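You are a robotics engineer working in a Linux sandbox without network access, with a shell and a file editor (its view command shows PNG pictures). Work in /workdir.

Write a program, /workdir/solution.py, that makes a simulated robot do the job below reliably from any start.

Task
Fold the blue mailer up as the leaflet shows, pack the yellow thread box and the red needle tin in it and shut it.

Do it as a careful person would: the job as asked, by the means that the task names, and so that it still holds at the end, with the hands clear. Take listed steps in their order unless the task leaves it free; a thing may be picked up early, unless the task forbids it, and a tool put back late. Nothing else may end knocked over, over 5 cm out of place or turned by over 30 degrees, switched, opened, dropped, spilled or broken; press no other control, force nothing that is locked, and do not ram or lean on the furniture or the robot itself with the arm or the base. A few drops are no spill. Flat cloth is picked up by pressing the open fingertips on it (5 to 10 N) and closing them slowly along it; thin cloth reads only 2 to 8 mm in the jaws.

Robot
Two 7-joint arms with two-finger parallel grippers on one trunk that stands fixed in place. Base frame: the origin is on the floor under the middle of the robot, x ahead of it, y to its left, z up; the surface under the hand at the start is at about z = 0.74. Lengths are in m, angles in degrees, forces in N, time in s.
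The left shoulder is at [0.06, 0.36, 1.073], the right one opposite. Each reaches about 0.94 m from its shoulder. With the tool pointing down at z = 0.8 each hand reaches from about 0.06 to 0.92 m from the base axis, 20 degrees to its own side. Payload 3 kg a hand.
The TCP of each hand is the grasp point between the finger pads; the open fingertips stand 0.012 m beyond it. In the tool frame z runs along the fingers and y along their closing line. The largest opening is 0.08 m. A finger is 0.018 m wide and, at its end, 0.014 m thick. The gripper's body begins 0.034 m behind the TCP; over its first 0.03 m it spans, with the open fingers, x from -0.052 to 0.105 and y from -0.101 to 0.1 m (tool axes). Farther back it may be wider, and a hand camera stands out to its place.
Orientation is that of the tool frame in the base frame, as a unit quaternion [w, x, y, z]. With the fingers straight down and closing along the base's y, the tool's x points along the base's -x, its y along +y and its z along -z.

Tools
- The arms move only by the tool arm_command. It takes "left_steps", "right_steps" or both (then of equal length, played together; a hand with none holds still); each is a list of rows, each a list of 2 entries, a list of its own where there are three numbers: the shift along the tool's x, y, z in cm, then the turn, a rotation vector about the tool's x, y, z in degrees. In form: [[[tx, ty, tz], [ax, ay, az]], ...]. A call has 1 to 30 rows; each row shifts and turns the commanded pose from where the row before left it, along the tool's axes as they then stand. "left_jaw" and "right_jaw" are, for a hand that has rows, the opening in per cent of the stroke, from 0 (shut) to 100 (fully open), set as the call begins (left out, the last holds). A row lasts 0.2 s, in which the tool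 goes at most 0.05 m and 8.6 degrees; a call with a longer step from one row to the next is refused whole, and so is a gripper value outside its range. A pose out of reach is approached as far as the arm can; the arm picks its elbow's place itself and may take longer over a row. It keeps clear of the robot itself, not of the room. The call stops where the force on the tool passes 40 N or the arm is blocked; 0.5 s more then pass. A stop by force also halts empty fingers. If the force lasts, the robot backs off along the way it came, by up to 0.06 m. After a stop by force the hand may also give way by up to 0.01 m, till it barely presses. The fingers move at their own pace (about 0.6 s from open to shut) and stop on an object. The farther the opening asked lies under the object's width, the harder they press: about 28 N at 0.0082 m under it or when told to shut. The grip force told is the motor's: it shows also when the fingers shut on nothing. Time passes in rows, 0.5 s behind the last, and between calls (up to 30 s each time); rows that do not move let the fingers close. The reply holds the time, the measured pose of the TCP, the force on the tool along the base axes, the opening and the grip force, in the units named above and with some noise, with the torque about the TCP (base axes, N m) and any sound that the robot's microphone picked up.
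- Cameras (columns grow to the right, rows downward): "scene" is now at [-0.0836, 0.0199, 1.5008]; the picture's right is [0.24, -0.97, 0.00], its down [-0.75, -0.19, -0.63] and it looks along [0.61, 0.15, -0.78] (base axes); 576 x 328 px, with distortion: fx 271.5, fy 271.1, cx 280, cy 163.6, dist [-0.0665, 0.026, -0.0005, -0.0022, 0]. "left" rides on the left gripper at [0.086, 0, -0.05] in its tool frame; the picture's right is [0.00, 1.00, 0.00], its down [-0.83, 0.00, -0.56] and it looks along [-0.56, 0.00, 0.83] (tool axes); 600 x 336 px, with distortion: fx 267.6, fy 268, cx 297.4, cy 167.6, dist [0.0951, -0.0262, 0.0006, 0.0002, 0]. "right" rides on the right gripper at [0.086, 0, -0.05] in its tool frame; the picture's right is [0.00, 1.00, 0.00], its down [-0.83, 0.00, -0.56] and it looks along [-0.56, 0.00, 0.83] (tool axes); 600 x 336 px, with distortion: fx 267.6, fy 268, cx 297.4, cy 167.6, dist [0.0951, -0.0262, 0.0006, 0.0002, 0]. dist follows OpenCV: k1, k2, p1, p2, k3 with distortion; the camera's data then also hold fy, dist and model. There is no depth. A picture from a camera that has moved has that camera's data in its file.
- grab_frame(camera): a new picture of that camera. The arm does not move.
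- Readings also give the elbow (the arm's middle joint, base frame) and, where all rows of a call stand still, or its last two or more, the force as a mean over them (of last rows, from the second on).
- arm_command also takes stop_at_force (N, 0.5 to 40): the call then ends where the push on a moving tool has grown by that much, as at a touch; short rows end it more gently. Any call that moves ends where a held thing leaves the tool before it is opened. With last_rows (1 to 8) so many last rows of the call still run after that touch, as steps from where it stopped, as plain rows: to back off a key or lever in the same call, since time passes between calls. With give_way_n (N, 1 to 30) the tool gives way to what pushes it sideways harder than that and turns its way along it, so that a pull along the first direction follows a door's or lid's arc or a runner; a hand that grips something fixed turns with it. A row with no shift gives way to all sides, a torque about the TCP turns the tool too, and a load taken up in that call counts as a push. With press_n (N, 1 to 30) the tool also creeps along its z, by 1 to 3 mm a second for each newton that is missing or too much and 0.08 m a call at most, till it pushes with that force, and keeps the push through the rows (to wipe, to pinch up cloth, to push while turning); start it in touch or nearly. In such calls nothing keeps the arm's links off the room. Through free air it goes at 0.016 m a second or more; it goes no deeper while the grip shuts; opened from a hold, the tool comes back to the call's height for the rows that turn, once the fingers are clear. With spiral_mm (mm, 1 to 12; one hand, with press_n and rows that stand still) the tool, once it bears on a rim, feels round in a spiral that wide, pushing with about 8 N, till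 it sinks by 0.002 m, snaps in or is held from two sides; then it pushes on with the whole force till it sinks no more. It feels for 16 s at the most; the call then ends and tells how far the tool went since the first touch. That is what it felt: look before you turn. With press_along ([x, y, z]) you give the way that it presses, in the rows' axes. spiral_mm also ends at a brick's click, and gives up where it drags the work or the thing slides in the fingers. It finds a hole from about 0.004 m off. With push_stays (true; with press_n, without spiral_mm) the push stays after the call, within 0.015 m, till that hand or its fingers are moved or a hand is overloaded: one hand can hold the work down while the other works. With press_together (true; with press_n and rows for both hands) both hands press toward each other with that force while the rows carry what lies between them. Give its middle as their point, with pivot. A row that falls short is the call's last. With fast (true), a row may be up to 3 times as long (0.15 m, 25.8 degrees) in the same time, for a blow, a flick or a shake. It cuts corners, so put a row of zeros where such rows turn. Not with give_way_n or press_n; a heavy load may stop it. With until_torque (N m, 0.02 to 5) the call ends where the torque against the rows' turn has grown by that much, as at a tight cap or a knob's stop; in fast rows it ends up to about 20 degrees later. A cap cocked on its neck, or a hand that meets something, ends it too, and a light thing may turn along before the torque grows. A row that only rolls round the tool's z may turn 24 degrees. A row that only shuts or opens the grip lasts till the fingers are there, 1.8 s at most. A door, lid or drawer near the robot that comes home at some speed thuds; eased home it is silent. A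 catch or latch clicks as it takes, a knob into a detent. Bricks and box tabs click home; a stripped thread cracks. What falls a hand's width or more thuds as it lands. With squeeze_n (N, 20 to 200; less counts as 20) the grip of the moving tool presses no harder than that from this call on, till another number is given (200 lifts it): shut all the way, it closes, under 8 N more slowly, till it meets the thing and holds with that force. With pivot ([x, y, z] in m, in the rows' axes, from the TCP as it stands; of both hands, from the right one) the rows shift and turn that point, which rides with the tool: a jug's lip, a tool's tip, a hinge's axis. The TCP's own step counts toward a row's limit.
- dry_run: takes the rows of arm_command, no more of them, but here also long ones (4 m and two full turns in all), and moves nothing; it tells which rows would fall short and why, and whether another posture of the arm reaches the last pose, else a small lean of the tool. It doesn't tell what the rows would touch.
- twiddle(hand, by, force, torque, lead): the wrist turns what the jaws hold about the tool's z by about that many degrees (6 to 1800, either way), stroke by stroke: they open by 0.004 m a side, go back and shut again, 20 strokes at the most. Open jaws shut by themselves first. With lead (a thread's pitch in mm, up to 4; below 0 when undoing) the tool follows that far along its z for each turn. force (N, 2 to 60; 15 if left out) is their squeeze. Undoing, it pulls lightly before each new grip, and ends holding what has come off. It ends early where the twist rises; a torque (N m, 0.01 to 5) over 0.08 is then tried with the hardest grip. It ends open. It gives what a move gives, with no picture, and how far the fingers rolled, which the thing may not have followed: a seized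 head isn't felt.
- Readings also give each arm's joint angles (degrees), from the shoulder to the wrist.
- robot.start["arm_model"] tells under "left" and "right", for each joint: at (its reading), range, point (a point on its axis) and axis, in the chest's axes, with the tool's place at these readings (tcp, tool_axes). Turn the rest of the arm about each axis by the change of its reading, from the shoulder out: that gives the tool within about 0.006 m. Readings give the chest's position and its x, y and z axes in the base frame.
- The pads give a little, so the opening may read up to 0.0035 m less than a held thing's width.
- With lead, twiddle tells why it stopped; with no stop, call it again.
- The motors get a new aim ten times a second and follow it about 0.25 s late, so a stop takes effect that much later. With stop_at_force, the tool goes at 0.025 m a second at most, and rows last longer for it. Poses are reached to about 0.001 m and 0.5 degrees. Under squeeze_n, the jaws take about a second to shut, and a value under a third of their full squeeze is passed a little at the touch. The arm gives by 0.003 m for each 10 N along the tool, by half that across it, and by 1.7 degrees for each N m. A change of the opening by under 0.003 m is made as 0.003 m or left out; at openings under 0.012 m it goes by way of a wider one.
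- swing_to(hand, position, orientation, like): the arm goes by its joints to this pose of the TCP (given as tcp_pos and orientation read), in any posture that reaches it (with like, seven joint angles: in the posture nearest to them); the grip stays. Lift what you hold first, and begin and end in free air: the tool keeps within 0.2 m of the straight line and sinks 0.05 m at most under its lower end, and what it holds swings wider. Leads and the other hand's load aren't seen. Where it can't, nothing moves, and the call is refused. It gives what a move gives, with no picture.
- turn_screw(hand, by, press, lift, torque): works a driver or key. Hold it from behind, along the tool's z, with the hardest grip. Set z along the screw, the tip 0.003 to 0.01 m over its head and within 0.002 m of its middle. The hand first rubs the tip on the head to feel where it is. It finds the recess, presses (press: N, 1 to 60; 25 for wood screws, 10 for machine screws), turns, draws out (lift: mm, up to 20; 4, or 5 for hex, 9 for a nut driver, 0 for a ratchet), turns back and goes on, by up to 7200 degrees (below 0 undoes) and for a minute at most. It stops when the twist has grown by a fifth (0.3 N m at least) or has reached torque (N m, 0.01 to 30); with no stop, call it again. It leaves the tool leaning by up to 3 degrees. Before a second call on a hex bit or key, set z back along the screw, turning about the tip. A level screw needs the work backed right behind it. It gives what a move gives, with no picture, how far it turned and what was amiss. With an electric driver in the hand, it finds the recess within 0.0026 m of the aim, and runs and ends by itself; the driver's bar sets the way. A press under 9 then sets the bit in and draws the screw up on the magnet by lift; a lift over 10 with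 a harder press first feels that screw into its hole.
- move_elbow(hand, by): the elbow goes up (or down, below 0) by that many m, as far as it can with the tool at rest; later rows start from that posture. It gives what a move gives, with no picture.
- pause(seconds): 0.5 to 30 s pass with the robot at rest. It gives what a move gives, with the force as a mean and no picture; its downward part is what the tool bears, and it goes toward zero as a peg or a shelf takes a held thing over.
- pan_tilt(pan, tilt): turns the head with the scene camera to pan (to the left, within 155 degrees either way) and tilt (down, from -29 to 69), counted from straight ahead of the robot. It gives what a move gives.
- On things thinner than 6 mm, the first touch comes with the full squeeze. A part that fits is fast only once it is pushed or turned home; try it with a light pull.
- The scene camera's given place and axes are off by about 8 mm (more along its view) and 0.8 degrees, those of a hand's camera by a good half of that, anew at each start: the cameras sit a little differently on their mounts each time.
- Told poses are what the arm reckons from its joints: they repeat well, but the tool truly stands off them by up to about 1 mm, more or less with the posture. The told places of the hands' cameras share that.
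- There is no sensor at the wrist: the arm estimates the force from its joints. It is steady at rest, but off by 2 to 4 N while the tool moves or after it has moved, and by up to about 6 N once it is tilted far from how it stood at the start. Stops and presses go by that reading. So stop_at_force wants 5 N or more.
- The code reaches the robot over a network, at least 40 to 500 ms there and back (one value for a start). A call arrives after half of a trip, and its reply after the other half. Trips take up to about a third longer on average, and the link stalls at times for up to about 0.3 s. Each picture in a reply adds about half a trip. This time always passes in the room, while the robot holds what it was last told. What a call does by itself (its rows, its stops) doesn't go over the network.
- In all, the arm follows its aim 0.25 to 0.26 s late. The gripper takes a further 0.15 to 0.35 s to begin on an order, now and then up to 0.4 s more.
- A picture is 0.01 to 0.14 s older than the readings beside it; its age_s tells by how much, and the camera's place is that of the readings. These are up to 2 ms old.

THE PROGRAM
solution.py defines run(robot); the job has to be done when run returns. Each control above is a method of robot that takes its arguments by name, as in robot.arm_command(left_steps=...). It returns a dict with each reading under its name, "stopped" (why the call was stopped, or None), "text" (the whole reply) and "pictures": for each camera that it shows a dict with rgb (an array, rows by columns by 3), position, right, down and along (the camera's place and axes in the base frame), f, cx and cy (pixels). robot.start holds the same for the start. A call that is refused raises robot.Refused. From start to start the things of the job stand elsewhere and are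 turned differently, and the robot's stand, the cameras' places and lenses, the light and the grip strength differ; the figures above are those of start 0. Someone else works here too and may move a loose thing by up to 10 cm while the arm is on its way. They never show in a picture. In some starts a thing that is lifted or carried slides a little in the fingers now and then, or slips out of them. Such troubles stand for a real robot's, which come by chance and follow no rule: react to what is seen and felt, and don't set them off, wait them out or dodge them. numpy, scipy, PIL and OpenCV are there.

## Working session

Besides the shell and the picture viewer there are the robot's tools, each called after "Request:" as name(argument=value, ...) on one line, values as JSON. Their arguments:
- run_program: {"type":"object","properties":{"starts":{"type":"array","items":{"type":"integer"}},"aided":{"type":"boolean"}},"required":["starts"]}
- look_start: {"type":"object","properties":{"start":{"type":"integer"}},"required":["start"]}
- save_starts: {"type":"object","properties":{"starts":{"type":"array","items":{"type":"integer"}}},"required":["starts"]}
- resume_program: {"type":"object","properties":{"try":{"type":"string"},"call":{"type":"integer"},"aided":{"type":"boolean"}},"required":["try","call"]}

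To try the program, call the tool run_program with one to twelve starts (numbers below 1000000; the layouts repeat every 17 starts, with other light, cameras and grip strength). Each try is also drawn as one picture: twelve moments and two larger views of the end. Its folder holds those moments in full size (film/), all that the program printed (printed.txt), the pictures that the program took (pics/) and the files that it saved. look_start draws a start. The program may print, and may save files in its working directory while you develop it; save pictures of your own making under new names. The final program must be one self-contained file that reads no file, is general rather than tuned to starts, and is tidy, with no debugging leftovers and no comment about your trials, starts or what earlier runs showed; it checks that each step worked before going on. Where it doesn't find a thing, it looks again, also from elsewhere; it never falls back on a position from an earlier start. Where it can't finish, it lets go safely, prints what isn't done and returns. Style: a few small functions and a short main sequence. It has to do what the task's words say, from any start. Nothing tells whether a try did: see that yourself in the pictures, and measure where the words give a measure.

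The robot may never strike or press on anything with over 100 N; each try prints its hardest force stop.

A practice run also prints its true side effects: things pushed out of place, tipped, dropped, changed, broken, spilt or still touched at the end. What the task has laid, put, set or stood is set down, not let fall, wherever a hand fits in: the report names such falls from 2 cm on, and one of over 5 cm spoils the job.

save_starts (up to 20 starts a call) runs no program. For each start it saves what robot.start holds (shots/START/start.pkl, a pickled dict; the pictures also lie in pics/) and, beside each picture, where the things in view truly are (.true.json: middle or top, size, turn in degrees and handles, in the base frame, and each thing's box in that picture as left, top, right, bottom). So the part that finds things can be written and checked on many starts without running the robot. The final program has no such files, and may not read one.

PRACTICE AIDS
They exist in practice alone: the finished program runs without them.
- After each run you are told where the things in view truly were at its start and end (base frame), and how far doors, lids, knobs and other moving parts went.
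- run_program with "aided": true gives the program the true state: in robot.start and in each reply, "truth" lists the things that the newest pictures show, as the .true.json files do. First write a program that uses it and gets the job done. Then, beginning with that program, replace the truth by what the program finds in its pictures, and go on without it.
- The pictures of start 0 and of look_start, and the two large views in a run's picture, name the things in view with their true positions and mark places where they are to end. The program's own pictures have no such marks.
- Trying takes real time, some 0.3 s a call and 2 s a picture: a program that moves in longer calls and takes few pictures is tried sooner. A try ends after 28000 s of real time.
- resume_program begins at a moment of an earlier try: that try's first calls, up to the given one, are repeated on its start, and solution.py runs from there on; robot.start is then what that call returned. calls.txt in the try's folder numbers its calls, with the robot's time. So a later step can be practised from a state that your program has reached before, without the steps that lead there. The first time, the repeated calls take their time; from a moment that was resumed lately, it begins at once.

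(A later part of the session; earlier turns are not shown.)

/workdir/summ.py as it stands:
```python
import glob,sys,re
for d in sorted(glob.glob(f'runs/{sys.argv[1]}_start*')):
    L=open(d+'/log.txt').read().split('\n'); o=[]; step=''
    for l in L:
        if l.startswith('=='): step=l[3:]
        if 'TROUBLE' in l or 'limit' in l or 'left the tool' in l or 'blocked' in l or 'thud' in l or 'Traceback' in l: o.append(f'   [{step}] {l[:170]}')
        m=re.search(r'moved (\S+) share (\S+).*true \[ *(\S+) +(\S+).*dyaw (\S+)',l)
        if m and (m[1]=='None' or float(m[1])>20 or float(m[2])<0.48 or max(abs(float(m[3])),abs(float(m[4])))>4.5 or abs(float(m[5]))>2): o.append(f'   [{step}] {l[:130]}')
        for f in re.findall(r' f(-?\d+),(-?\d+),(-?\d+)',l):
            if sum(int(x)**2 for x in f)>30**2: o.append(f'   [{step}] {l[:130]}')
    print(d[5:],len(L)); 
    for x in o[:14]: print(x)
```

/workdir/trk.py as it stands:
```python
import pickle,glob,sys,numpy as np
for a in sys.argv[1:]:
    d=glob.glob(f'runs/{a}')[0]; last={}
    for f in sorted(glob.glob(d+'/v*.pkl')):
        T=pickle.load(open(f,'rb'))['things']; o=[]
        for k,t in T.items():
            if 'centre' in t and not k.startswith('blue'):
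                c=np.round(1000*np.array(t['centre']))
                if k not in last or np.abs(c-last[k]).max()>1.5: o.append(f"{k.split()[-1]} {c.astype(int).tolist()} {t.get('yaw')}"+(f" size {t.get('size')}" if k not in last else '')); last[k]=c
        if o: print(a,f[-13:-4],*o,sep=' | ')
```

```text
truly, at the end (base frame, m): blue mailer right wall top middle [0.75, -0.114, 0.805], turned to 89.1 degrees (shut 90.0, open 0.0); blue mailer right front ear middle [0.749, -0.148, 0.772], turned to 89.5 degrees (shut 90.0, open 0.0); blue mailer right lid wing middle [0.741, -0.113, 0.779], turned to 91.0 degrees (shut 90.0, open 0.0); blue mailer right outer wall middle [0.753, -0.114, 0.773], turned to 89.6 degrees (shut 90.0, open 0.0); blue mailer right inner wall middle [0.746, -0.114, 0.774], turned to 90.2 degrees (shut 90.0, open 0.0); blue mailer lid middle [0.654, -0.112, 0.802], turned to 91.2 degrees (shut 90.0, open 0.0); blue mailer front wall middle [0.654, -0.174, 0.773], turned to 89.4 degrees (shut 90.0, open 0.0); blue mailer tuck flap middle [0.654, -0.171, 0.772], turned to 88.4 degrees (shut 90.0, open 0.0); blue mailer back wall middle [0.655, -0.051, 0.773], turned to 91.0 degrees (shut 90.0, open 0.0); blue mailer left wall top middle [0.559, -0.111, 0.805], turned to 88.1 degrees (shut 90.0, open 0.0); blue mailer left inner wall middle [0.563, -0.111, 0.774], turned to 91.2 degrees (shut 90.0, open 0.0); blue mailer left outer wall middle [0.556, -0.111, 0.773], turned to 89.6 degrees (shut 90.0, open 0.0); posting tray middle [0.623, 0.363, 0.746], turned -50.0 degrees; mailer leaflet middle [0.373, 0.285, 0.873], turned 92.0 degrees
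truly, parts that move: blue mailer back wall turns from 90 (shut) to 0 (open) degrees: -0 at the start, -0 to 137.5 on the way, 91 at the end; blue mailer left back ear turns from 90 (shut) to 0 (open) degrees: 0 at the start, -0.2 to 152.5 on the way, 89.5 at the end; blue mailer lid turns from 90 (shut) to 0 (open) degrees: -0 at the start, -3.3 to 91.3 on the way, 91.2 at the end; blue mailer left lid wing turns from 90 (shut) to 0 (open) degrees: 0 at the start, -0.1 to 155.4 on the way, 89.1 at the end; blue mailer left outer wall turns from 90 (shut) to 0 (open) degrees: 0 at the start, -2.4 to 90.4 on the way, 89.6 at the end; blue mailer tuck flap turns from 90 (shut) to 0 (open) degrees: -0 at the start, -0 to 122.6 on the way, 88.4 at the end; blue mailer left wall top turns from 90 (shut) to 0 (open) degrees: 0 at the start, 0 to 95.6 on the way, 88.1 at the end; blue mailer right lid wing turns from 90 (shut) to 0 (open) degrees: 0 at the start, 0 to 160 on the way, 91 at the end
The mailer is folded, packed and shut.

start 125: the program ran to its end; ended at 723 s after 331 calls; force stops 0; side effects: none; picture: runs/080_start125/film.png
truly, at the start (base frame, m): blue mailer middle [0.63, -0.211, 0.741], turned 91.0 degrees; yellow thread box middle [0.549, 0.314, 0.754], turned 0.0 degrees; blue mailer inside top [0.626, -0.211, 0.743], turned 91.0 degrees; red needle tin middle [0.554, 0.224, 0.753], turned 7.0 degrees; blue mailer back wall middle [0.537, -0.212, 0.741], turned to -0.0 degrees (shut 90.0, open 0.0); blue mailer left back ear middle [0.54, -0.335, 0.741], turned to 0.0 degrees (shut 90.0, open 0.0); blue mailer left outer wall middle [0.632, -0.341, 0.741], turned to 0.0 degrees (shut 90.0, open 0.0); blue mailer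 left wall top middle [0.633, -0.376, 0.741], turned to 0.0 degrees (shut 90.0, open 0.0); mailer leaflet middle [0.322, 0.185, 0.873], turned 90.0 degrees; blue mailer lid middle [0.446, -0.214, 0.741], turned to -0.0 degrees (shut 90.0, open 0.0); blue mailer left lid wing middle [0.446, -0.324, 0.741], turned to 0.0 degrees (shut 90.0, open 0.0); blue mailer left inner wall middle [0.633, -0.41, 0.741], turned to 0.0 degrees (shut 90.0, open 0.0); blue mailer front wall middle [0.723, -0.209, 0.741], turned to 0.0 degrees (shut 90.0, open 0.0); blue mailer left front ear middle [0.724, -0.332, 0.741], turned to -0.0 degrees (shut 90.0, open 0.0); blue mailer right back ear middle [0.537, -0.09, 0.741], turned to 0.0 degrees (shut 90.0, open 0.0); posting tray middle [0.552, 0.269, 0.746], turned 3.0 degrees
truly, at the end (base frame, m): blue mailer right wall top middle [0.699, -0.115, 0.805], turned to 90.4 degrees (shut 90.0, open 0.0); blue mailer right lid wing middle [0.691, -0.114, 0.779], turned to 89.1 degrees (shut 90.0, open 0.0); blue mailer right outer wall middle [0.702, -0.115, 0.773], turned to 89.6 degrees (shut 90.0, open 0.0); blue mailer right inner wall middle [0.695, -0.115, 0.773], turned to 88.9 degrees (shut 90.0, open 0.0); blue mailer lid middle [0.604, -0.112, 0.802], turned to 91.4 degrees (shut 90.0, open 0.0); blue mailer front wall middle [0.603, -0.175, 0.773], turned to 89.4 degrees (shut 90.0, open 0.0); blue mailer tuck flap middle [0.603, -0.172, 0.772], turned to 88.1 degrees (shut 90.0, open 0.0); blue mailer back wall middle [0.605, -0.052, 0.773], turned to 90.8 degrees (shut 90.0, open 0.0); blue mailer left wall top middle [0.509, -0.111, 0.805], turned to 88.8 degrees (shut 90.0, open 0.0); blue mailer left inner wall middle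 [0.512, -0.111, 0.774], turned to 90.5 degrees (shut 90.0, open 0.0); blue mailer left outer wall middle [0.505, -0.111, 0.773], turned to 89.6 degrees (shut 90.0, open 0.0); posting tray middle [0.552, 0.269, 0.746], turned 3.0 degrees; mailer leaflet middle [0.322, 0.185, 0.873], turned 90.0 degrees
truly, parts that move: blue mailer back wall turns from 90 (shut) to 0 (open) degrees: -0 at the start, -0 to 137.5 on the way, 90.8 at the end; blue mailer left back ear turns from 90 (shut) to 0 (open) degrees: 0 at the start, -0.2 to 148.8 on the way, 89.5 at the end; blue mailer left outer wall turns from 90 (shut) to 0 (open) degrees: 0 at the start, -2.4 to 90.4 on the way, 89.6 at the end; blue mailer left wall top turns from 90 (shut) to 0 (open) degrees: 0 at the start, 0 to 98.1 on the way, 88.8 at the end; blue mailer lid turns from 90 (shut) to 0 (open) degrees: -0 at the start, -1.9 to 91.5 on the way, 91.4 at the end; blue mailer left lid wing turns from 90 (shut) to 0 (open) degrees: 0 at the start, 0 to 156.3 on the way, 89.1 at the end; blue mailer left inner wall turns from 90 (shut) to 0 (open) degrees: 0 at the start, 0 to 110.3 on the way, 90.5 at the end; blue mailer front wall turns from 90 (shut) to 0 (open) degrees: 0 at the start, -17.5 to 144.9 on the way, 89.4 at the end
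The mailer is folded, packed and shut.

start 127: the program ran to its end; ended at 719 s after 318 calls; force stops 0; side effects: none; picture: runs/080_start127/film.png
truly, at the start (base frame, m): blue mailer middle [0.589, -0.159, 0.741], turned 85.0 degrees; yellow thread box middle [0.545, 0.286, 0.754], turned 113.0 degrees; blue mailer inside top [0.585, -0.158, 0.743], turned 85.0 degrees; red needle tin middle [0.626, 0.325, 0.753], turned 120.0 degrees; blue mailer left front ear middle [0.671, -0.288, 0.741], turned to -0.0 degrees (shut 90.0, open 0.0); blue mailer left outer wall middle [0.579, -0.288, 0.741], turned to 0.0 degrees (shut 90.0, open 0.0); blue mailer front wall middle [0.681, -0.166, 0.741], turned to 0.0 degrees (shut 90.0, open 0.0); mailer leaflet middle [0.327, 0.241, 0.873], turned 93.0 degrees; blue mailer left wall top middle [0.576, -0.323, 0.741], turned to 0.0 degrees (shut 90.0, open 0.0); blue mailer left inner wall middle [0.573, -0.357, 0.741], turned to 0.0 degrees (shut 90.0, open 0.0); blue mailer left back ear middle [0.488, -0.273, 0.741], turned to 0.0 degrees (shut 90.0, open 0.0); blue mailer back wall middle [0.496, -0.151, 0.741], turned to -0.0 degrees (shut 90.0, open 0.0); blue mailer right front ear middle [0.69, -0.044, 0.741], turned to -0.0 degrees (shut 90.0, open 0.0); blue mailer right outer wall middle [0.599, -0.029, 0.741], turned to 0.0 degrees (shut 90.0, open 0.0); posting tray middle [0.586, 0.306, 0.746], turned 116.0 degrees; blue mailer left lid wing middle [0.395, -0.254, 0.741], turned to 0.0 degrees (shut 90.0, open 0.0)
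truly, at the end (base frame, m): blue mailer right wall top middle [0.703, -0.109, 0.805], turned to 88.6 degrees (shut 90.0, open 0.0); blue mailer right lid wing middle [0.695, -0.108, 0.779], turned to 89.2 degrees (shut 90.0, open 0.0); blue mailer right outer wall middle [0.706, -0.109, 0.773], turned to 89.6 degrees (shut 90.0, open 0.0); blue mailer right inner wall middle [0.699, -0.108, 0.774], turned to 90.7 degrees (shut 90.0, open 0.0); blue mailer lid middle [0.607, -0.106, 0.802], turned to 91.4 degrees (shut 90.0, open 0.0); blue mailer front wall middle [0.606, -0.168, 0.773], turned to 89.4 degrees (shut 90.0, open 0.0); blue mailer tuck flap middle [0.606, -0.165, 0.772], turned to 88.2 degrees (shut 90.0, open 0.0); blue mailer back wall middle [0.609, -0.046, 0.773], turned to 90.8 degrees (shut 90.0, open 0.0); blue mailer left wall top middle [0.512, -0.105, 0.805], turned to 86.4 degrees (shut 90.0, open 0.0); blue mailer left inner wall middle [0.516, -0.105, 0.774], turned to 93.0 degrees (shut 90.0, open 0.0); blue mailer left outer wall middle [0.509, -0.105, 0.773], turned to 89.6 degrees (shut 90.0, open 0.0); posting tray middle [0.586, 0.306, 0.746], turned 116.0 degrees; mailer leaflet middle [0.327, 0.241, 0.873], turned 93.0 degrees
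truly, parts that move: blue mailer left front ear turns from 90 (shut) to 0 (open) degrees: -0 at the start, -20.9 to 147.1 on the way, 89.5 at the end; blue mailer left outer wall turns from 90 (shut) to 0 (open) degrees: 0 at the start, -2.4 to 90.4 on the way, 89.6 at the end; blue mailer front wall turns from 90 (shut) to 0 (open) degrees: 0 at the start, -19 to 145.4 on the way, 89.4 at the end; blue mailer left wall top turns from 90 (shut) to 0 (open) degrees: 0 at the start, 0 to 97.6 on the way, 86.4 at the end; blue mailer left inner wall turns from 90 (shut) to 0 (open) degrees: 0 at the start, 0 to 112.1 on the way, 93 at the end; blue mailer left back ear turns from 90 (shut) to 0 (open) degrees: 0 at the start, -0.3 to 151.4 on the way, 89.6 at the end; blue mailer back wall turns from 90 (shut) to 0 (open) degrees: -0 at the start, -0 to 137.7 on the way, 90.8 at the end; blue mailer right front ear turns from 90 (shut) to 0 (open) degrees: -0 at the start, -20.9 to 148.4 on the way, 89.5 at the end
The mailer is folded, packed and shut.

start 128: the program ran to its end; ended at 681 s after 329 calls; force stops 0; side effects: none; picture: runs/080_start128/film.png
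truly, at the start (base frame, m): blue mailer middle [0.64, -0.213, 0.741], turned 101.0 degrees; yellow thread box middle [0.616, 0.226, 0.754], turned -144.0 degrees; blue mailer inside top [0.636, -0.214, 0.743], turned 101.0 degrees; red needle tin middle [0.559, 0.296, 0.753], turned -137.0 degrees; posting tray middle [0.588, 0.261, 0.746], turned -141.0 degrees; blue mailer lid middle [0.459, -0.248, 0.741], turned to -0.0 degrees (shut 90.0, open 0.0); blue mailer back wall middle [0.548, -0.231, 0.741], turned to -0.0 degrees (shut 90.0, open 0.0); blue mailer right lid wing middle [0.437, -0.14, 0.741], turned to 0.0 degrees (shut 90.0, open 0.0); blue mailer tuck flap middle [0.373, -0.265, 0.741], turned to -0.0 degrees (shut 90.0, open 0.0); blue mailer left lid wing middle [0.479, -0.357, 0.741], turned to 0.0 degrees (shut 90.0, open 0.0); blue mailer right back ear middle [0.527, -0.11, 0.741], turned to 0.0 degrees (shut 90.0, open 0.0); blue mailer left back ear middle [0.573, -0.351, 0.741], turned to 0.0 degrees (shut 90.0, open 0.0); mailer leaflet middle [0.322, 0.185, 0.873], turned 90.0 degrees; blue mailer right outer wall middle [0.615, -0.086, 0.741], turned to 0.0 degrees (shut 90.0, open 0.0); blue mailer left outer wall middle [0.664, -0.341, 0.741], turned to 0.0 degrees (shut 90.0, open 0.0); blue mailer right inner wall middle [0.602, -0.018, 0.741], turned to 0.0 degrees (shut 90.0, open 0.0)
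truly, at the end (base frame, m): blue mailer right wall top middle [0.698, -0.108, 0.805], turned to 88.7 degrees (shut 90.0, open 0.0); blue mailer right front ear middle [0.697, -0.143, 0.772], turned to 89.5 degrees (shut 90.0, open 0.0); blue mailer right lid wing middle [0.69, -0.108, 0.779], turned to 89.1 degrees (shut 90.0, open 0.0); blue mailer right outer wall middle [0.701, -0.108, 0.773], turned to 89.6 degrees (shut 90.0, open 0.0); blue mailer right inner wall middle [0.694, -0.108, 0.774], turned to 90.6 degrees (shut 90.0, open 0.0); blue mailer lid middle [0.603, -0.106, 0.802], turned to 91.5 degrees (shut 90.0, open 0.0); blue mailer front wall middle [0.602, -0.169, 0.773], turned to 89.4 degrees (shut 90.0, open 0.0); blue mailer tuck flap middle [0.602, -0.166, 0.772], turned to 88.1 degrees (shut 90.0, open 0.0); blue mailer back wall middle [0.604, -0.046, 0.773], turned to 90.8 degrees (shut 90.0, open 0.0); blue mailer left wall top middle [0.508, -0.106, 0.805], turned to 88.3 degrees (shut 90.0, open 0.0); blue mailer left inner wall middle [0.511, -0.106, 0.774], turned to 91.0 degrees (shut 90.0, open 0.0); blue mailer left outer wall middle [0.504, -0.106, 0.773], turned to 89.6 degrees (shut 90.0, open 0.0); posting tray middle [0.588, 0.261, 0.746], turned -141.0 degrees; mailer leaflet middle [0.322, 0.185, 0.873], turned 90.0 degrees
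truly, parts that move: blue mailer lid turns from 90 (shut) to 0 (open) degrees: -0 at the start, -3.4 to 91.5 on the way, 91.5 at the end; blue mailer back wall turns from 90 (shut) to 0 (open) degrees: -0 at the start, -0 to 137.9 on the way, 90.8 at the end; blue mailer right lid wing turns from 90 (shut) to 0 (open) degrees: 0 at the start, 0 to 157.2 on the way, 89.1 at the end; blue mailer tuck flap turns from 90 (shut) to 0 (open) degrees: -0 at the start, -0 to 122 on the way, 88.1 at the end; blue mailer left lid wing turns from 90 (shut) to 0 (open) degrees: 0 at the start, 0 to 155.6 on the way, 89.1 at the end; blue mailer right back ear turns from 90 (shut) to 0 (open) degrees: 0 at the start, -1.8 to 142.7 on the way, 89.6 at the end; blue mailer left back ear turns from 90 (shut) to 0 (open) degrees: 0 at the start, -0.3 to 149.9 on the way, 89.5 at the end; blue mailer right outer wall turns from 90 (shut) to 0 (open) degrees: 0 at the start, 0 to 90.4 on the way, 89.6 at the end
The mailer is folded, packed and shut.

start 130: the program ran to its end; ended at 707 s after 329 calls; force stops 0; side effects: none; picture: runs/080_start130/film.png
truly, at the start (base frame, m): blue mailer middle [0.659, -0.204, 0.741], turned 87.0 degrees; yellow thread box middle [0.54, 0.273, 0.754], turned 69.0 degrees; blue mailer inside top [0.655, -0.204, 0.743], turned 87.0 degrees; red needle tin middle [0.625, 0.246, 0.753], turned 76.0 degrees; mailer leaflet middle [0.336, 0.183, 0.873], turned 87.0 degrees; posting tray middle [0.583, 0.259, 0.746], turned 72.0 degrees; blue mailer left back ear middle [0.562, -0.323, 0.741], turned to 0.0 degrees (shut 90.0, open 0.0); blue mailer left lid wing middle [0.469, -0.306, 0.741], turned to 0.0 degrees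 (shut 90.0, open 0.0); blue mailer back wall middle [0.566, -0.2, 0.741], turned to -0.0 degrees (shut 90.0, open 0.0); blue mailer left outer wall middle [0.654, -0.334, 0.741], turned to 0.0 degrees (shut 90.0, open 0.0); blue mailer left wall top middle [0.652, -0.369, 0.741], turned to 0.0 degrees (shut 90.0, open 0.0); blue mailer lid middle [0.475, -0.196, 0.741], turned to -0.0 degrees (shut 90.0, open 0.0); blue mailer left inner wall middle [0.651, -0.403, 0.741], turned to 0.0 degrees (shut 90.0, open 0.0); blue mailer right inner wall middle [0.668, -0.006, 0.741], turned to 0.0 degrees (shut 90.0, open 0.0); blue mailer right lid wing middle [0.479, -0.086, 0.741], turned to 0.0 degrees (shut 90.0, open 0.0); blue mailer right back ear middle [0.573, -0.078, 0.741], turned to 0.0 degrees (shut 90.0, open 0.0)
truly, at the end (base frame, m): blue mailer right wall top middle [0.711, -0.118, 0.805], turned to 89.0 degrees (shut 90.0, open 0.0); blue mailer right lid wing middle [0.703, -0.117, 0.779], turned to 89.3 degrees (shut 90.0, open 0.0); blue mailer right outer wall middle [0.714, -0.118, 0.773], turned to 89.6 degrees (shut 90.0, open 0.0); blue mailer right inner wall middle [0.707, -0.118, 0.774], turned to 90.4 degrees (shut 90.0, open 0.0); blue mailer lid middle [0.616, -0.114, 0.802], turned to 91.3 degrees (shut 90.0, open 0.0); blue mailer front wall middle [0.613, -0.176, 0.773], turned to 89.3 degrees (shut 90.0, open 0.0); blue mailer tuck flap middle [0.613, -0.173, 0.772], turned to 88.3 degrees (shut 90.0, open 0.0); blue mailer back wall middle [0.618, -0.054, 0.773], turned to 90.9 degrees (shut 90.0, open 0.0); blue mailer left wall top middle [0.52, -0.111, 0.805], turned to 87.6 degrees (shut 90.0, open 0.0); blue mailer left inner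 wall middle [0.524, -0.111, 0.774], turned to 91.7 degrees (shut 90.0, open 0.0); blue mailer left outer wall middle [0.517, -0.111, 0.773], turned to 89.6 degrees (shut 90.0, open 0.0); posting tray middle [0.583, 0.259, 0.746], turned 72.0 degrees; mailer leaflet middle [0.336, 0.183, 0.873], turned 87.0 degrees
truly, parts that move: blue mailer left back ear turns from 90 (shut) to 0 (open) degrees: 0 at the start, -0.2 to 149.9 on the way, 89.5 at the end; blue mailer left lid wing turns from 90 (shut) to 0 (open) degrees: 0 at the start, -0.2 to 156.1 on the way, 89.1 at the end; blue mailer back wall turns from 90 (shut) to 0 (open) degrees: -0 at the start, -0 to 137.5 on the way, 90.9 at the end; blue mailer left outer wall turns from 90 (shut) to 0 (open) degrees: 0 at the start, -2.4 to 90.4 on the way, 89.6 at the end; blue mailer left wall top turns from 90 (shut) to 0 (open) degrees: 0 at the start, 0 to 97.4 on the way, 87.6 at the end; blue mailer lid turns from 90 (shut) to 0 (open) degrees: -0 at the start, -3.3 to 91.3 on the way, 91.3 at the end; blue mailer left inner wall turns from 90 (shut) to 0 (open) degrees: 0 at the start, 0 to 110.7 on the way, 91.7 at the end; blue mailer right inner wall turns from 90 (shut) to 0 (open) degrees: 0 at the start, 0 to 105 on the way, 90.4 at the end
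The mailer is folded, packed and shut.

start 132: the program ran to its end; ended at 765 s after 319 calls; force stops 0; side effects: none; picture: runs/080_start132/film.png
truly, at the start (base frame, m): blue mailer middle [0.687, -0.242, 0.741], turned 97.0 degrees; yellow thread box middle [0.695, 0.163, 0.754], turned -163.0 degrees; blue mailer inside top [0.683, -0.243, 0.743], turned 97.0 degrees; red needle tin middle [0.665, 0.248, 0.753], turned -156.0 degrees; mailer leaflet middle [0.439, 0.125, 0.873], turned 91.0 degrees; posting tray middle [0.68, 0.206, 0.746], turned -160.0 degrees; blue mailer lid middle [0.504, -0.266, 0.741], turned to -0.0 degrees (shut 90.0, open 0.0); blue mailer back wall middle [0.594, -0.254, 0.741], turned to -0.0 degrees (shut 90.0, open 0.0); blue mailer tuck flap middle [0.417, -0.277, 0.741], turned to -0.0 degrees (shut 90.0, open 0.0); blue mailer right lid wing middle [0.489, -0.156, 0.741], turned to 0.0 degrees (shut 90.0, open 0.0); blue mailer left lid wing middle [0.517, -0.375, 0.741], turned to 0.0 degrees (shut 90.0, open 0.0); blue mailer right back ear middle [0.58, -0.132, 0.741], turned to 0.0 degrees (shut 90.0, open 0.0); blue mailer left back ear middle [0.612, -0.375, 0.741], turned to 0.0 degrees (shut 90.0, open 0.0); blue mailer right inner wall middle [0.661, -0.045, 0.741], turned to 0.0 degrees (shut 90.0, open 0.0); blue mailer right outer wall middle [0.67, -0.113, 0.741], turned to 0.0 degrees (shut 90.0, open 0.0); blue mailer left outer wall middle [0.703, -0.371, 0.741], turned to 0.0 degrees (shut 90.0, open 0.0)
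truly, at the end (base frame, m): blue mailer right wall top middle [0.793, -0.118, 0.805], turned to 89.4 degrees (shut 90.0, open 0.0); blue mailer right front ear middle [0.792, -0.153, 0.772], turned to 89.5 degrees (shut 90.0, open 0.0); blue mailer right lid wing middle [0.785, -0.118, 0.779], turned to 89.9 degrees (shut 90.0, open 0.0); blue mailer right outer wall middle [0.796, -0.118, 0.773], turned to 89.6 degrees (shut 90.0, open 0.0); blue mailer right inner wall middle [0.789, -0.118, 0.774], turned to 89.9 degrees (shut 90.0, open 0.0); blue mailer lid middle [0.698, -0.116, 0.802], turned to 91.4 degrees (shut 90.0, open 0.0); blue mailer front wall middle [0.696, -0.179, 0.773], turned to 89.4 degrees (shut 90.0, open 0.0); blue mailer tuck flap middle [0.697, -0.176, 0.772], turned to 88.2 degrees (shut 90.0, open 0.0); blue mailer back wall middle [0.699, -0.056, 0.773], turned to 90.9 degrees (shut 90.0, open 0.0); blue mailer left wall top middle [0.602, -0.115, 0.805], turned to 87.2 degrees (shut 90.0, open 0.0); blue mailer left inner wall middle [0.606, -0.115, 0.774], turned to 92.2 degrees (shut 90.0, open 0.0); blue mailer left outer wall middle [0.599, -0.115, 0.773], turned to 89.6 degrees (shut 90.0, open 0.0); posting tray middle [0.68, 0.206, 0.746], turned -160.0 degrees; mailer leaflet middle [0.439, 0.125, 0.873], turned 91.0 degrees
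truly, parts that move: blue mailer lid turns from 90 (shut) to 0 (open) degrees: -0 at the start, -3.1 to 91.4 on the way, 91.4 at the end; blue mailer back wall turns from 90 (shut) to 0 (open) degrees: -0 at the start, -0 to 137.5 on the way, 90.9 at the end; blue mailer tuck flap turns from 90 (shut) to 0 (open) degrees: -0 at the start, -0 to 122.9 on the way, 88.2 at the end; blue mailer right lid wing turns from 90 (shut) to 0 (open) degrees: 0 at the start, 0 to 157.3 on the way, 89.9 at the end; blue mailer left lid wing turns from 90 (shut) to 0 (open) degrees: 0 at the start, -0.9 to 156.1 on the way, 89.2 at the end; blue mailer right back ear turns from 90 (shut) to 0 (open) degrees: 0 at the start, 0 to 149.1 on the way, 89.6 at the end; blue mailer left back ear turns from 90 (shut) to 0 (open) degrees: 0 at the start, -0.3 to 153.3 on the way, 89.6 at the end; blue mailer right inner wall turns from 90 (shut) to 0 (open) degrees: 0 at the start, 0 to 103.2 on the way, 89.9 at the end
The mailer is folded, packed and shut.

start 133: the program ran to its end; ended at 674 s after 322 calls; force stops 0; side effects: none; picture: runs/080_start133/film.png
truly, at the start (base frame, m): blue mailer middle [0.654, -0.115, 0.741], turned 96.0 degrees; yellow thread box middle [0.635, 0.323, 0.754], turned -177.0 degrees; blue mailer inside top [0.65, -0.115, 0.743], turned 96.0 degrees; red needle tin middle [0.626, 0.412, 0.753], turned -170.0 degrees; mailer leaflet middle [0.367, 0.279, 0.873], turned 90.0 degrees; blue mailer left back ear middle [0.576, -0.246, 0.741], turned to 0.0 degrees (shut 90.0, open 0.0); blue mailer back wall middle [0.561, -0.125, 0.741], turned to -0.0 degrees (shut 90.0, open 0.0); blue mailer left outer wall middle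 [0.668, -0.244, 0.741], turned to 0.0 degrees (shut 90.0, open 0.0); posting tray middle [0.631, 0.367, 0.746], turned -174.0 degrees; blue mailer left wall top middle [0.671, -0.279, 0.741], turned to 0.0 degrees (shut 90.0, open 0.0); blue mailer left lid wing middle [0.481, -0.244, 0.741], turned to 0.0 degrees (shut 90.0, open 0.0); blue mailer lid middle [0.47, -0.134, 0.741], turned to -0.0 degrees (shut 90.0, open 0.0); blue mailer left inner wall middle [0.675, -0.313, 0.741], turned to 0.0 degrees (shut 90.0, open 0.0); blue mailer left front ear middle [0.758, -0.227, 0.741], turned to -0.0 degrees (shut 90.0, open 0.0); blue mailer front wall middle [0.746, -0.105, 0.741], turned to 0.0 degrees (shut 90.0, open 0.0); blue mailer right back ear middle [0.55, -0.003, 0.741], turned to 0.0 degrees (shut 90.0, open 0.0)
truly, at the end (base frame, m): blue mailer right wall top middle [0.743, -0.112, 0.805], turned to 88.7 degrees (shut 90.0, open 0.0); blue mailer right lid wing middle [0.735, -0.111, 0.779], turned to 89.1 degrees (shut 90.0, open 0.0); blue mailer right outer wall middle [0.746, -0.112, 0.773], turned to 89.6 degrees (shut 90.0, open 0.0); blue mailer right inner wall middle [0.739, -0.112, 0.774], turned to 90.6 degrees (shut 90.0, open 0.0); blue mailer lid middle [0.648, -0.11, 0.802], turned to 91.3 degrees (shut 90.0, open 0.0); blue mailer front wall middle [0.647, -0.173, 0.773], turned to 89.4 degrees (shut 90.0, open 0.0); blue mailer tuck flap middle [0.647, -0.17, 0.772], turned to 88.3 degrees (shut 90.0, open 0.0); blue mailer back wall middle [0.648, -0.05, 0.773], turned to 91.0 degrees (shut 90.0, open 0.0); blue mailer left wall top middle [0.552, -0.11, 0.805], turned to 83.8 degrees (shut 90.0, open 0.0); blue mailer left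 inner wall middle [0.556, -0.11, 0.774], turned to 95.5 degrees (shut 90.0, open 0.0); blue mailer left outer wall middle [0.549, -0.11, 0.773], turned to 89.6 degrees (shut 90.0, open 0.0); posting tray middle [0.63, 0.369, 0.746], turned -174.0 degrees; mailer leaflet middle [0.367, 0.279, 0.873], turned 90.0 degrees
truly, parts that move: blue mailer left back ear turns from 90 (shut) to 0 (open) degrees: 0 at the start, -0.3 to 154.9 on the way, 89.6 at the end; blue mailer back wall turns from 90 (shut) to 0 (open) degrees: -0 at the start, -0 to 137.6 on the way, 91 at the end; blue mailer left outer wall turns from 90 (shut) to 0 (open) degrees: 0 at the start, -2.5 to 90.4 on the way, 89.6 at the end; blue mailer left wall top turns from 90 (shut) to 0 (open) degrees: 0 at the start, 0 to 89.9 on the way, 83.8 at the end; blue mailer left lid wing turns from 90 (shut) to 0 (open) degrees: 0 at the start, -0.1 to 158.7 on the way, 89.8 at the end; blue mailer lid turns from 90 (shut) to 0 (open) degrees: -0 at the start, -1.8 to 91.3 on the way, 91.3 at the end; blue mailer left inner wall turns from 90 (shut) to 0 (open) degrees: 0 at the start, 0 to 111.5 on the way, 95.5 at the end; blue mailer left front ear turns from 90 (shut) to 0 (open) degrees: -0 at the start, -19.7 to 147.3 on the way, 89.5 at the end
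The mailer is folded, packed and shut.
```

```bash
cd /workdir
python summ.py 080 | grep -v "held thing left" | cut -c1-150 | head -50; for s in 120 122 123; do echo; grep -B8 -m1 "TROUBLE" runs/080_start$s/log.txt | cut -c1-110; done; python trk.py 080_start120 080_start122 080_start123 | cut -c1-110 | grep -v -E "cover|size"
```

```text
080_start119 299
080_start120 332
   [seek needle tin] TROUBLE the hand does not get down to the needle tin
   [seek needle tin] TROUBLE the hand does not get down to the needle tin
080_start121 309
   [take_front_wall]  72 LOOK (538,-137,-2) moved 20.9 share 0.93 cpu 1.0 back=67 front=41 | true [1.4 0.2 1. ] dyaw 0.0 F=42 B=68
080_start122 325
   [seek needle tin] TROUBLE the hand does not get down to the needle tin
   [seek needle tin] TROUBLE the hand does not get down to the needle tin
080_start123 437
   [take_front_wall]  45 LOOK (739,-306,0) moved 6.9 share 0.65 cpu 0.5 | true [5.4 0.3 2. ] dyaw -0.3 F=89
   [take_front_wall]  61 LOOK (571,-290,-2) moved 20.3 share 0.84 cpu 1.2 back=68 front=41 | true [1.6 1.3 1. ] dyaw 0.1 F=43 B=69
   [raise_flap 1] 174 LOOK (644,-79,182) moved 7.7 share 0.58 cpu 0.7 outer+1=46 | true [ 0.2 -8.2  2. ] dyaw -1.5 F=90 B=88 fe-=90 fe+=87 be-=90 be
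   [seek needle tin] TROUBLE the hand does not get down to the needle tin
   [seek needle tin] TROUBLE the hand does not get down to the needle tin
   [back_up] TROUBLE the lid does not stay shut
   [back_up] 366  785s R 30.2,0.0,96.7 f-3,-8,33 g38.5  
   [back_up] TROUBLE the lid does not stay shut
   [back_up] 402  868s R 29.8,0.6,96.8 f-3,-10,35 g38.2  
   [back_up] TROUBLE the lid does not stay shut
   [back_up] 439  952s R 28.4,0.3,96.4 f-4,-7,32 g38.5  
   [back_up] TROUBLE the lid does not stay shut
080_start124 311
080_start125 309
080_start127 300
080_start128 307
080_start130 307
   [hold_front 1] 158 LOOK (637,-65,180) moved 3.3 share 0.74 cpu 0.8 | true [ 0.7 -4.7  1. ] dyaw 0.5 F=88 B=88 fe-=90 fe+=-7 be-=90 O-=90 T-=88 I-
   [raise_flap 1] 184 LOOK (642,-65,180) moved 4.6 share 0.66 cpu 0.8 outer+1=46 | true [ 0.8 -6.8  2. ] dyaw -1.2 F=90 B=89 fe+=86 be-=90 be+=85 O-
080_start132 301
   [raise_flap -1] 108 LOOK (617,-244,-2) moved 5.2 share 0.80 cpu 0.6 outer-1=46 | true [-0.8 -5.9  2. ] dyaw 0.9 F=90 B=71 fe-=87 fe+=-5 be-=87 O-=
   [hold_front 1] 153 LOOK (721,-60,179) moved 5.9 share 0.68 cpu 0.7 back=88 | true [4.8 0.  2. ] dyaw 0.7 F=90 B=88 fe-=90 fe+=-5 be-=90 O-=90 T-=
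080_start133 304
   [hold_rim right 1] 271 LOOK (631,2,178) moved 1.1 share 0.47 cpu 0.7 wing-1=89 | true [0.8 0.  2. ] dyaw 0.2 F=90 B=89 Tuck=20 fe+=90 O-=90 T-=84 I

== pick_up needle tin
== seek needle tin
232  539s L 85.3,-292.6,219.0 f-1,-2,-1 g80.0  
233 ITEM needle tin (544,263,80) true [-3.3 -2.6 13. ] dyaw 3
234  542s L 92.0,-261.8,101.0 f-1,-1,0 g80.0  
235 ITEM needle tin (547,261,83) true [-2.5  0.5 13. ] dyaw 0
236  544s L 89.1,-261.0,101.2 f1,-0,-1 g69.8  
237  549s L 88.6,-260.8,22.7 f-1,-0,1 g69.8  STOP row 23 (left hand): changed by as much as was asked
TROUBLE the hand does not get down to the needle tin

== pick_up needle tin
== seek needle tin
220  452s L 23.0,-249.1,219.8 f1,-0,-1 g80.0  
221 ITEM needle tin (625,219,7) true [-4.7 -4.6 13. ] dyaw 0
222  456s L 23.7,-218.2,101.4 f1,1,1 g80.0  
223 ITEM needle tin (628,213,6) true [-6.7  2.  13. ] dyaw 1
224  458s L 20.4,-211.7,101.2 f1,-1,0 g69.8  
225  463s L 19.6,-211.9,22.7 f1,0,1 g69.8  STOP row 23 (left hand): changed by as much as was asked
TROUBLE the hand does not get down to the needle tin

== pick_up needle tin
== seek needle tin
222  487s L 62.3,-294.5,220.3 f1,1,0 g80.0  
223 ITEM needle tin (575,199,74) true [-1.1 -5.6 13. ] dyaw 1
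224  489s L 66.6,-261.3,102.1 f0,-0,3 g80.0  
225 ITEM needle tin (577,195,74) true [ 1.8 -2.6 13. ] dyaw 1
226  491s L 64.2,-258.7,102.1 f1,-2,2 g70.0  
227  496s L 63.6,-258.2,24.1 f0,1,4 g70.0  STOP row 22 (left hand): changed by as much as was asked
TROUBLE the hand does not get down to the needle tin
080_start120 | v223_look | box [625, -39, 832] -1.0
080_start120 | v230_item | box [634, -38, 753] 0.0
080_start120 | v250_look | tin [577, 244, 753] -100.0
080_start120 | v261_look | tin [631, 32, 833] 0.0
080_start120 | v268_item | tin [631, 33, 752] 0.0
080_start120 | v308_look | box [648, -107, 753] 88.0 | tin [581, -100, 752] 86.0
080_start120 | v324_look | box [648, -105, 753] 88.0 | tin [581, -97, 752] 86.0
080_start120 | v349_look | box [648, -108, 753] 88.0 | tin [580, -100, 752] 86.0
080_start122 | v211_look | box [638, -38, 832] 180.0
080_start122 | v218_item | box [646, -37, 753] 179.0
080_start122 | v238_look | tin [606, 279, 753] 9.0
080_start122 | v250_look | tin [643, 32, 834] 178.0
080_start122 | v257_item | tin [642, 33, 752] 178.0
080_start122 | v297_look | box [706, -105, 753] -92.0 | tin [639, -103, 752] -95.0
080_start122 | v313_look | box [705, -101, 753] -92.0 | tin [639, -99, 752] -95.0
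080_start122 | v338_look | box [704, -103, 753] -93.0 | tin [634, -101, 752] -95.0
080_start123 | v213_look | box [618, -109, 833] -1.0
080_start123 | v220_item | box [627, -108, 753] -2.0
080_start123 | v240_look | tin [634, 177, 753] -106.0
080_start123 | v251_look | tin [622, -39, 832] -1.0
080_start123 | v258_item | box [626, -106, 753] -2.0 | tin [627, -35, 752] -2.0
080_start123 | v298_look | box [691, -168, 753] 87.0 | tin [623, -160, 752] 86.0
080_start123 | v314_look | box [689, -167, 753] 86.0 | tin [621, -159, 752] 85.0
080_start123 | v341_look | box [689, -169, 753] 86.0 | tin [619, -161, 752] 85.0
080_start123 | v378_look | box [691, -184, 753] 86.0
080_start123 | v414_look | box [691, -199, 753] 85.0
080_start123 | v451_look | box [691, -212, 753] 86.0
```

```bash
cd /workdir && for s in 122 123 124; do echo s$s; grep -A21 -m1 "== back_up" runs/080_start$s/log.txt | tail -14 | cut -c1-100; done
```

```text
s122
321  648s L -66.2,0.5,53.1 f-1,-1,1 g80.0  
322  651s R -52.9,-0.6,223.0 f0,-0,-0 g69.8  
323  656s R -11.6,0.1,145.2 f1,0,7 g70.2  
324  657s R -2.4,0.4,137.8 f-1,1,4 g39.8  STOP row 4 (right hand): the held thing left the tool
325  658s R -1.8,0.2,137.2 f-1,1,7 g39.8  
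326  661s R 30.1,0.2,84.2 f-0,-1,2 g39.8  
327  663s R 36.5,0.1,80.9 f1,0,4 g40.2  
328  665s L -127.5,0.9,112.8 f1,-2,0 g80.0  
329  667s R 40.3,0.2,71.7 f0,1,3 g42.1  
330  670s R 40.5,0.2,65.5 f1,0,2 g42.1  STOP row 11 (right hand): changed by as much as was asked
332  687s R 40.9,-0.3,149.1 f1,1,-0 g42.1  
333  689s L -341.9,-16.6,299.8 f-1,-0,-0 g80.0  
334  694s R 105.7,107.2,218.6 f-0,-0,-1 g42.1  
338 LOOK (668,-108,269) moved 2.6 share 0.92 cpu 0.8 lid=90 | true [ 0.2 -1.7  1. ] dyaw 0.4 F=89 B=
s123
324  688s L -66.1,0.6,52.9 f-3,-2,1 g79.5  
325  691s R -52.8,-1.3,223.5 f-2,-0,1 g69.8  
326  696s R -10.5,0.2,144.4 f-1,-0,4 g69.8  
327  697s R -1.5,0.4,136.8 f-3,-1,5 g41.5  
328  700s R 30.9,-0.4,82.7 f-0,-1,2 g41.3  
329  702s R 37.0,0.2,80.6 f-0,-2,3 g41.8  
330  704s L -126.2,0.2,113.6 f0,-1,1 g79.5  
331  705s R 38.7,-0.5,78.3 f-2,-0,1 g40.8  STOP row 3 (right hand): the held thing left the tool
332  707s R 39.8,0.0,75.1 f-0,-4,6 g40.8  
333  709s R 39.7,0.5,75.5 f-1,-2,4 g40.8  STOP row 7 (right hand): changed by as much as was asked
335  726s R 39.5,-0.6,148.7 f-3,-1,-0 g40.8  
336  729s L -286.7,-10.1,301.0 f2,-1,2 g79.5  
337  733s R 104.1,107.4,218.7 f-2,-1,-1 g40.8  
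341 LOOK (651,-162,269) moved 1.3 share 0.93 cpu 0.7 lid=83 | true [-1.4  1.4  1. ] dyaw 0.1 F=90 B=
s124
316  739s L -65.2,0.5,52.7 f0,2,-2 g79.9  
317  743s R -53.3,-1.5,223.3 f0,-3,0 g69.8  
318  748s R -11.7,-0.7,145.2 f1,-1,5 g70.2  
319  750s R -2.0,-0.7,137.5 f-1,-2,7 g41.8  
320  753s R 30.3,-0.7,84.0 f1,-2,1 g41.8  
321  755s R 36.2,-0.4,82.2 f1,-5,6 g42.1  
322  756s L -126.6,0.0,112.5 f1,0,-1 g79.9  
323  758s R 39.4,-1.2,75.6 f-1,-2,4 g41.4  STOP row 5 (right hand): the held thing left the tool
324  759s R 39.7,0.0,72.4 f0,-3,5 g41.0  
325  762s R 39.8,0.5,61.0 f1,-6,12 g41.0  
327  780s R 40.3,-0.2,149.3 f-1,-1,-1 g41.0  
328  783s L -441.5,-18.4,300.3 f1,2,-1 g79.9  
329  788s R 103.9,108.0,219.0 f-0,-3,-0 g41.0  
333 LOOK (655,-111,269) moved 1.9 share 0.90 cpu 0.9 lid=90 | true [ 0.6 -1.1  1. ] dyaw -0.1 F=89 B
```

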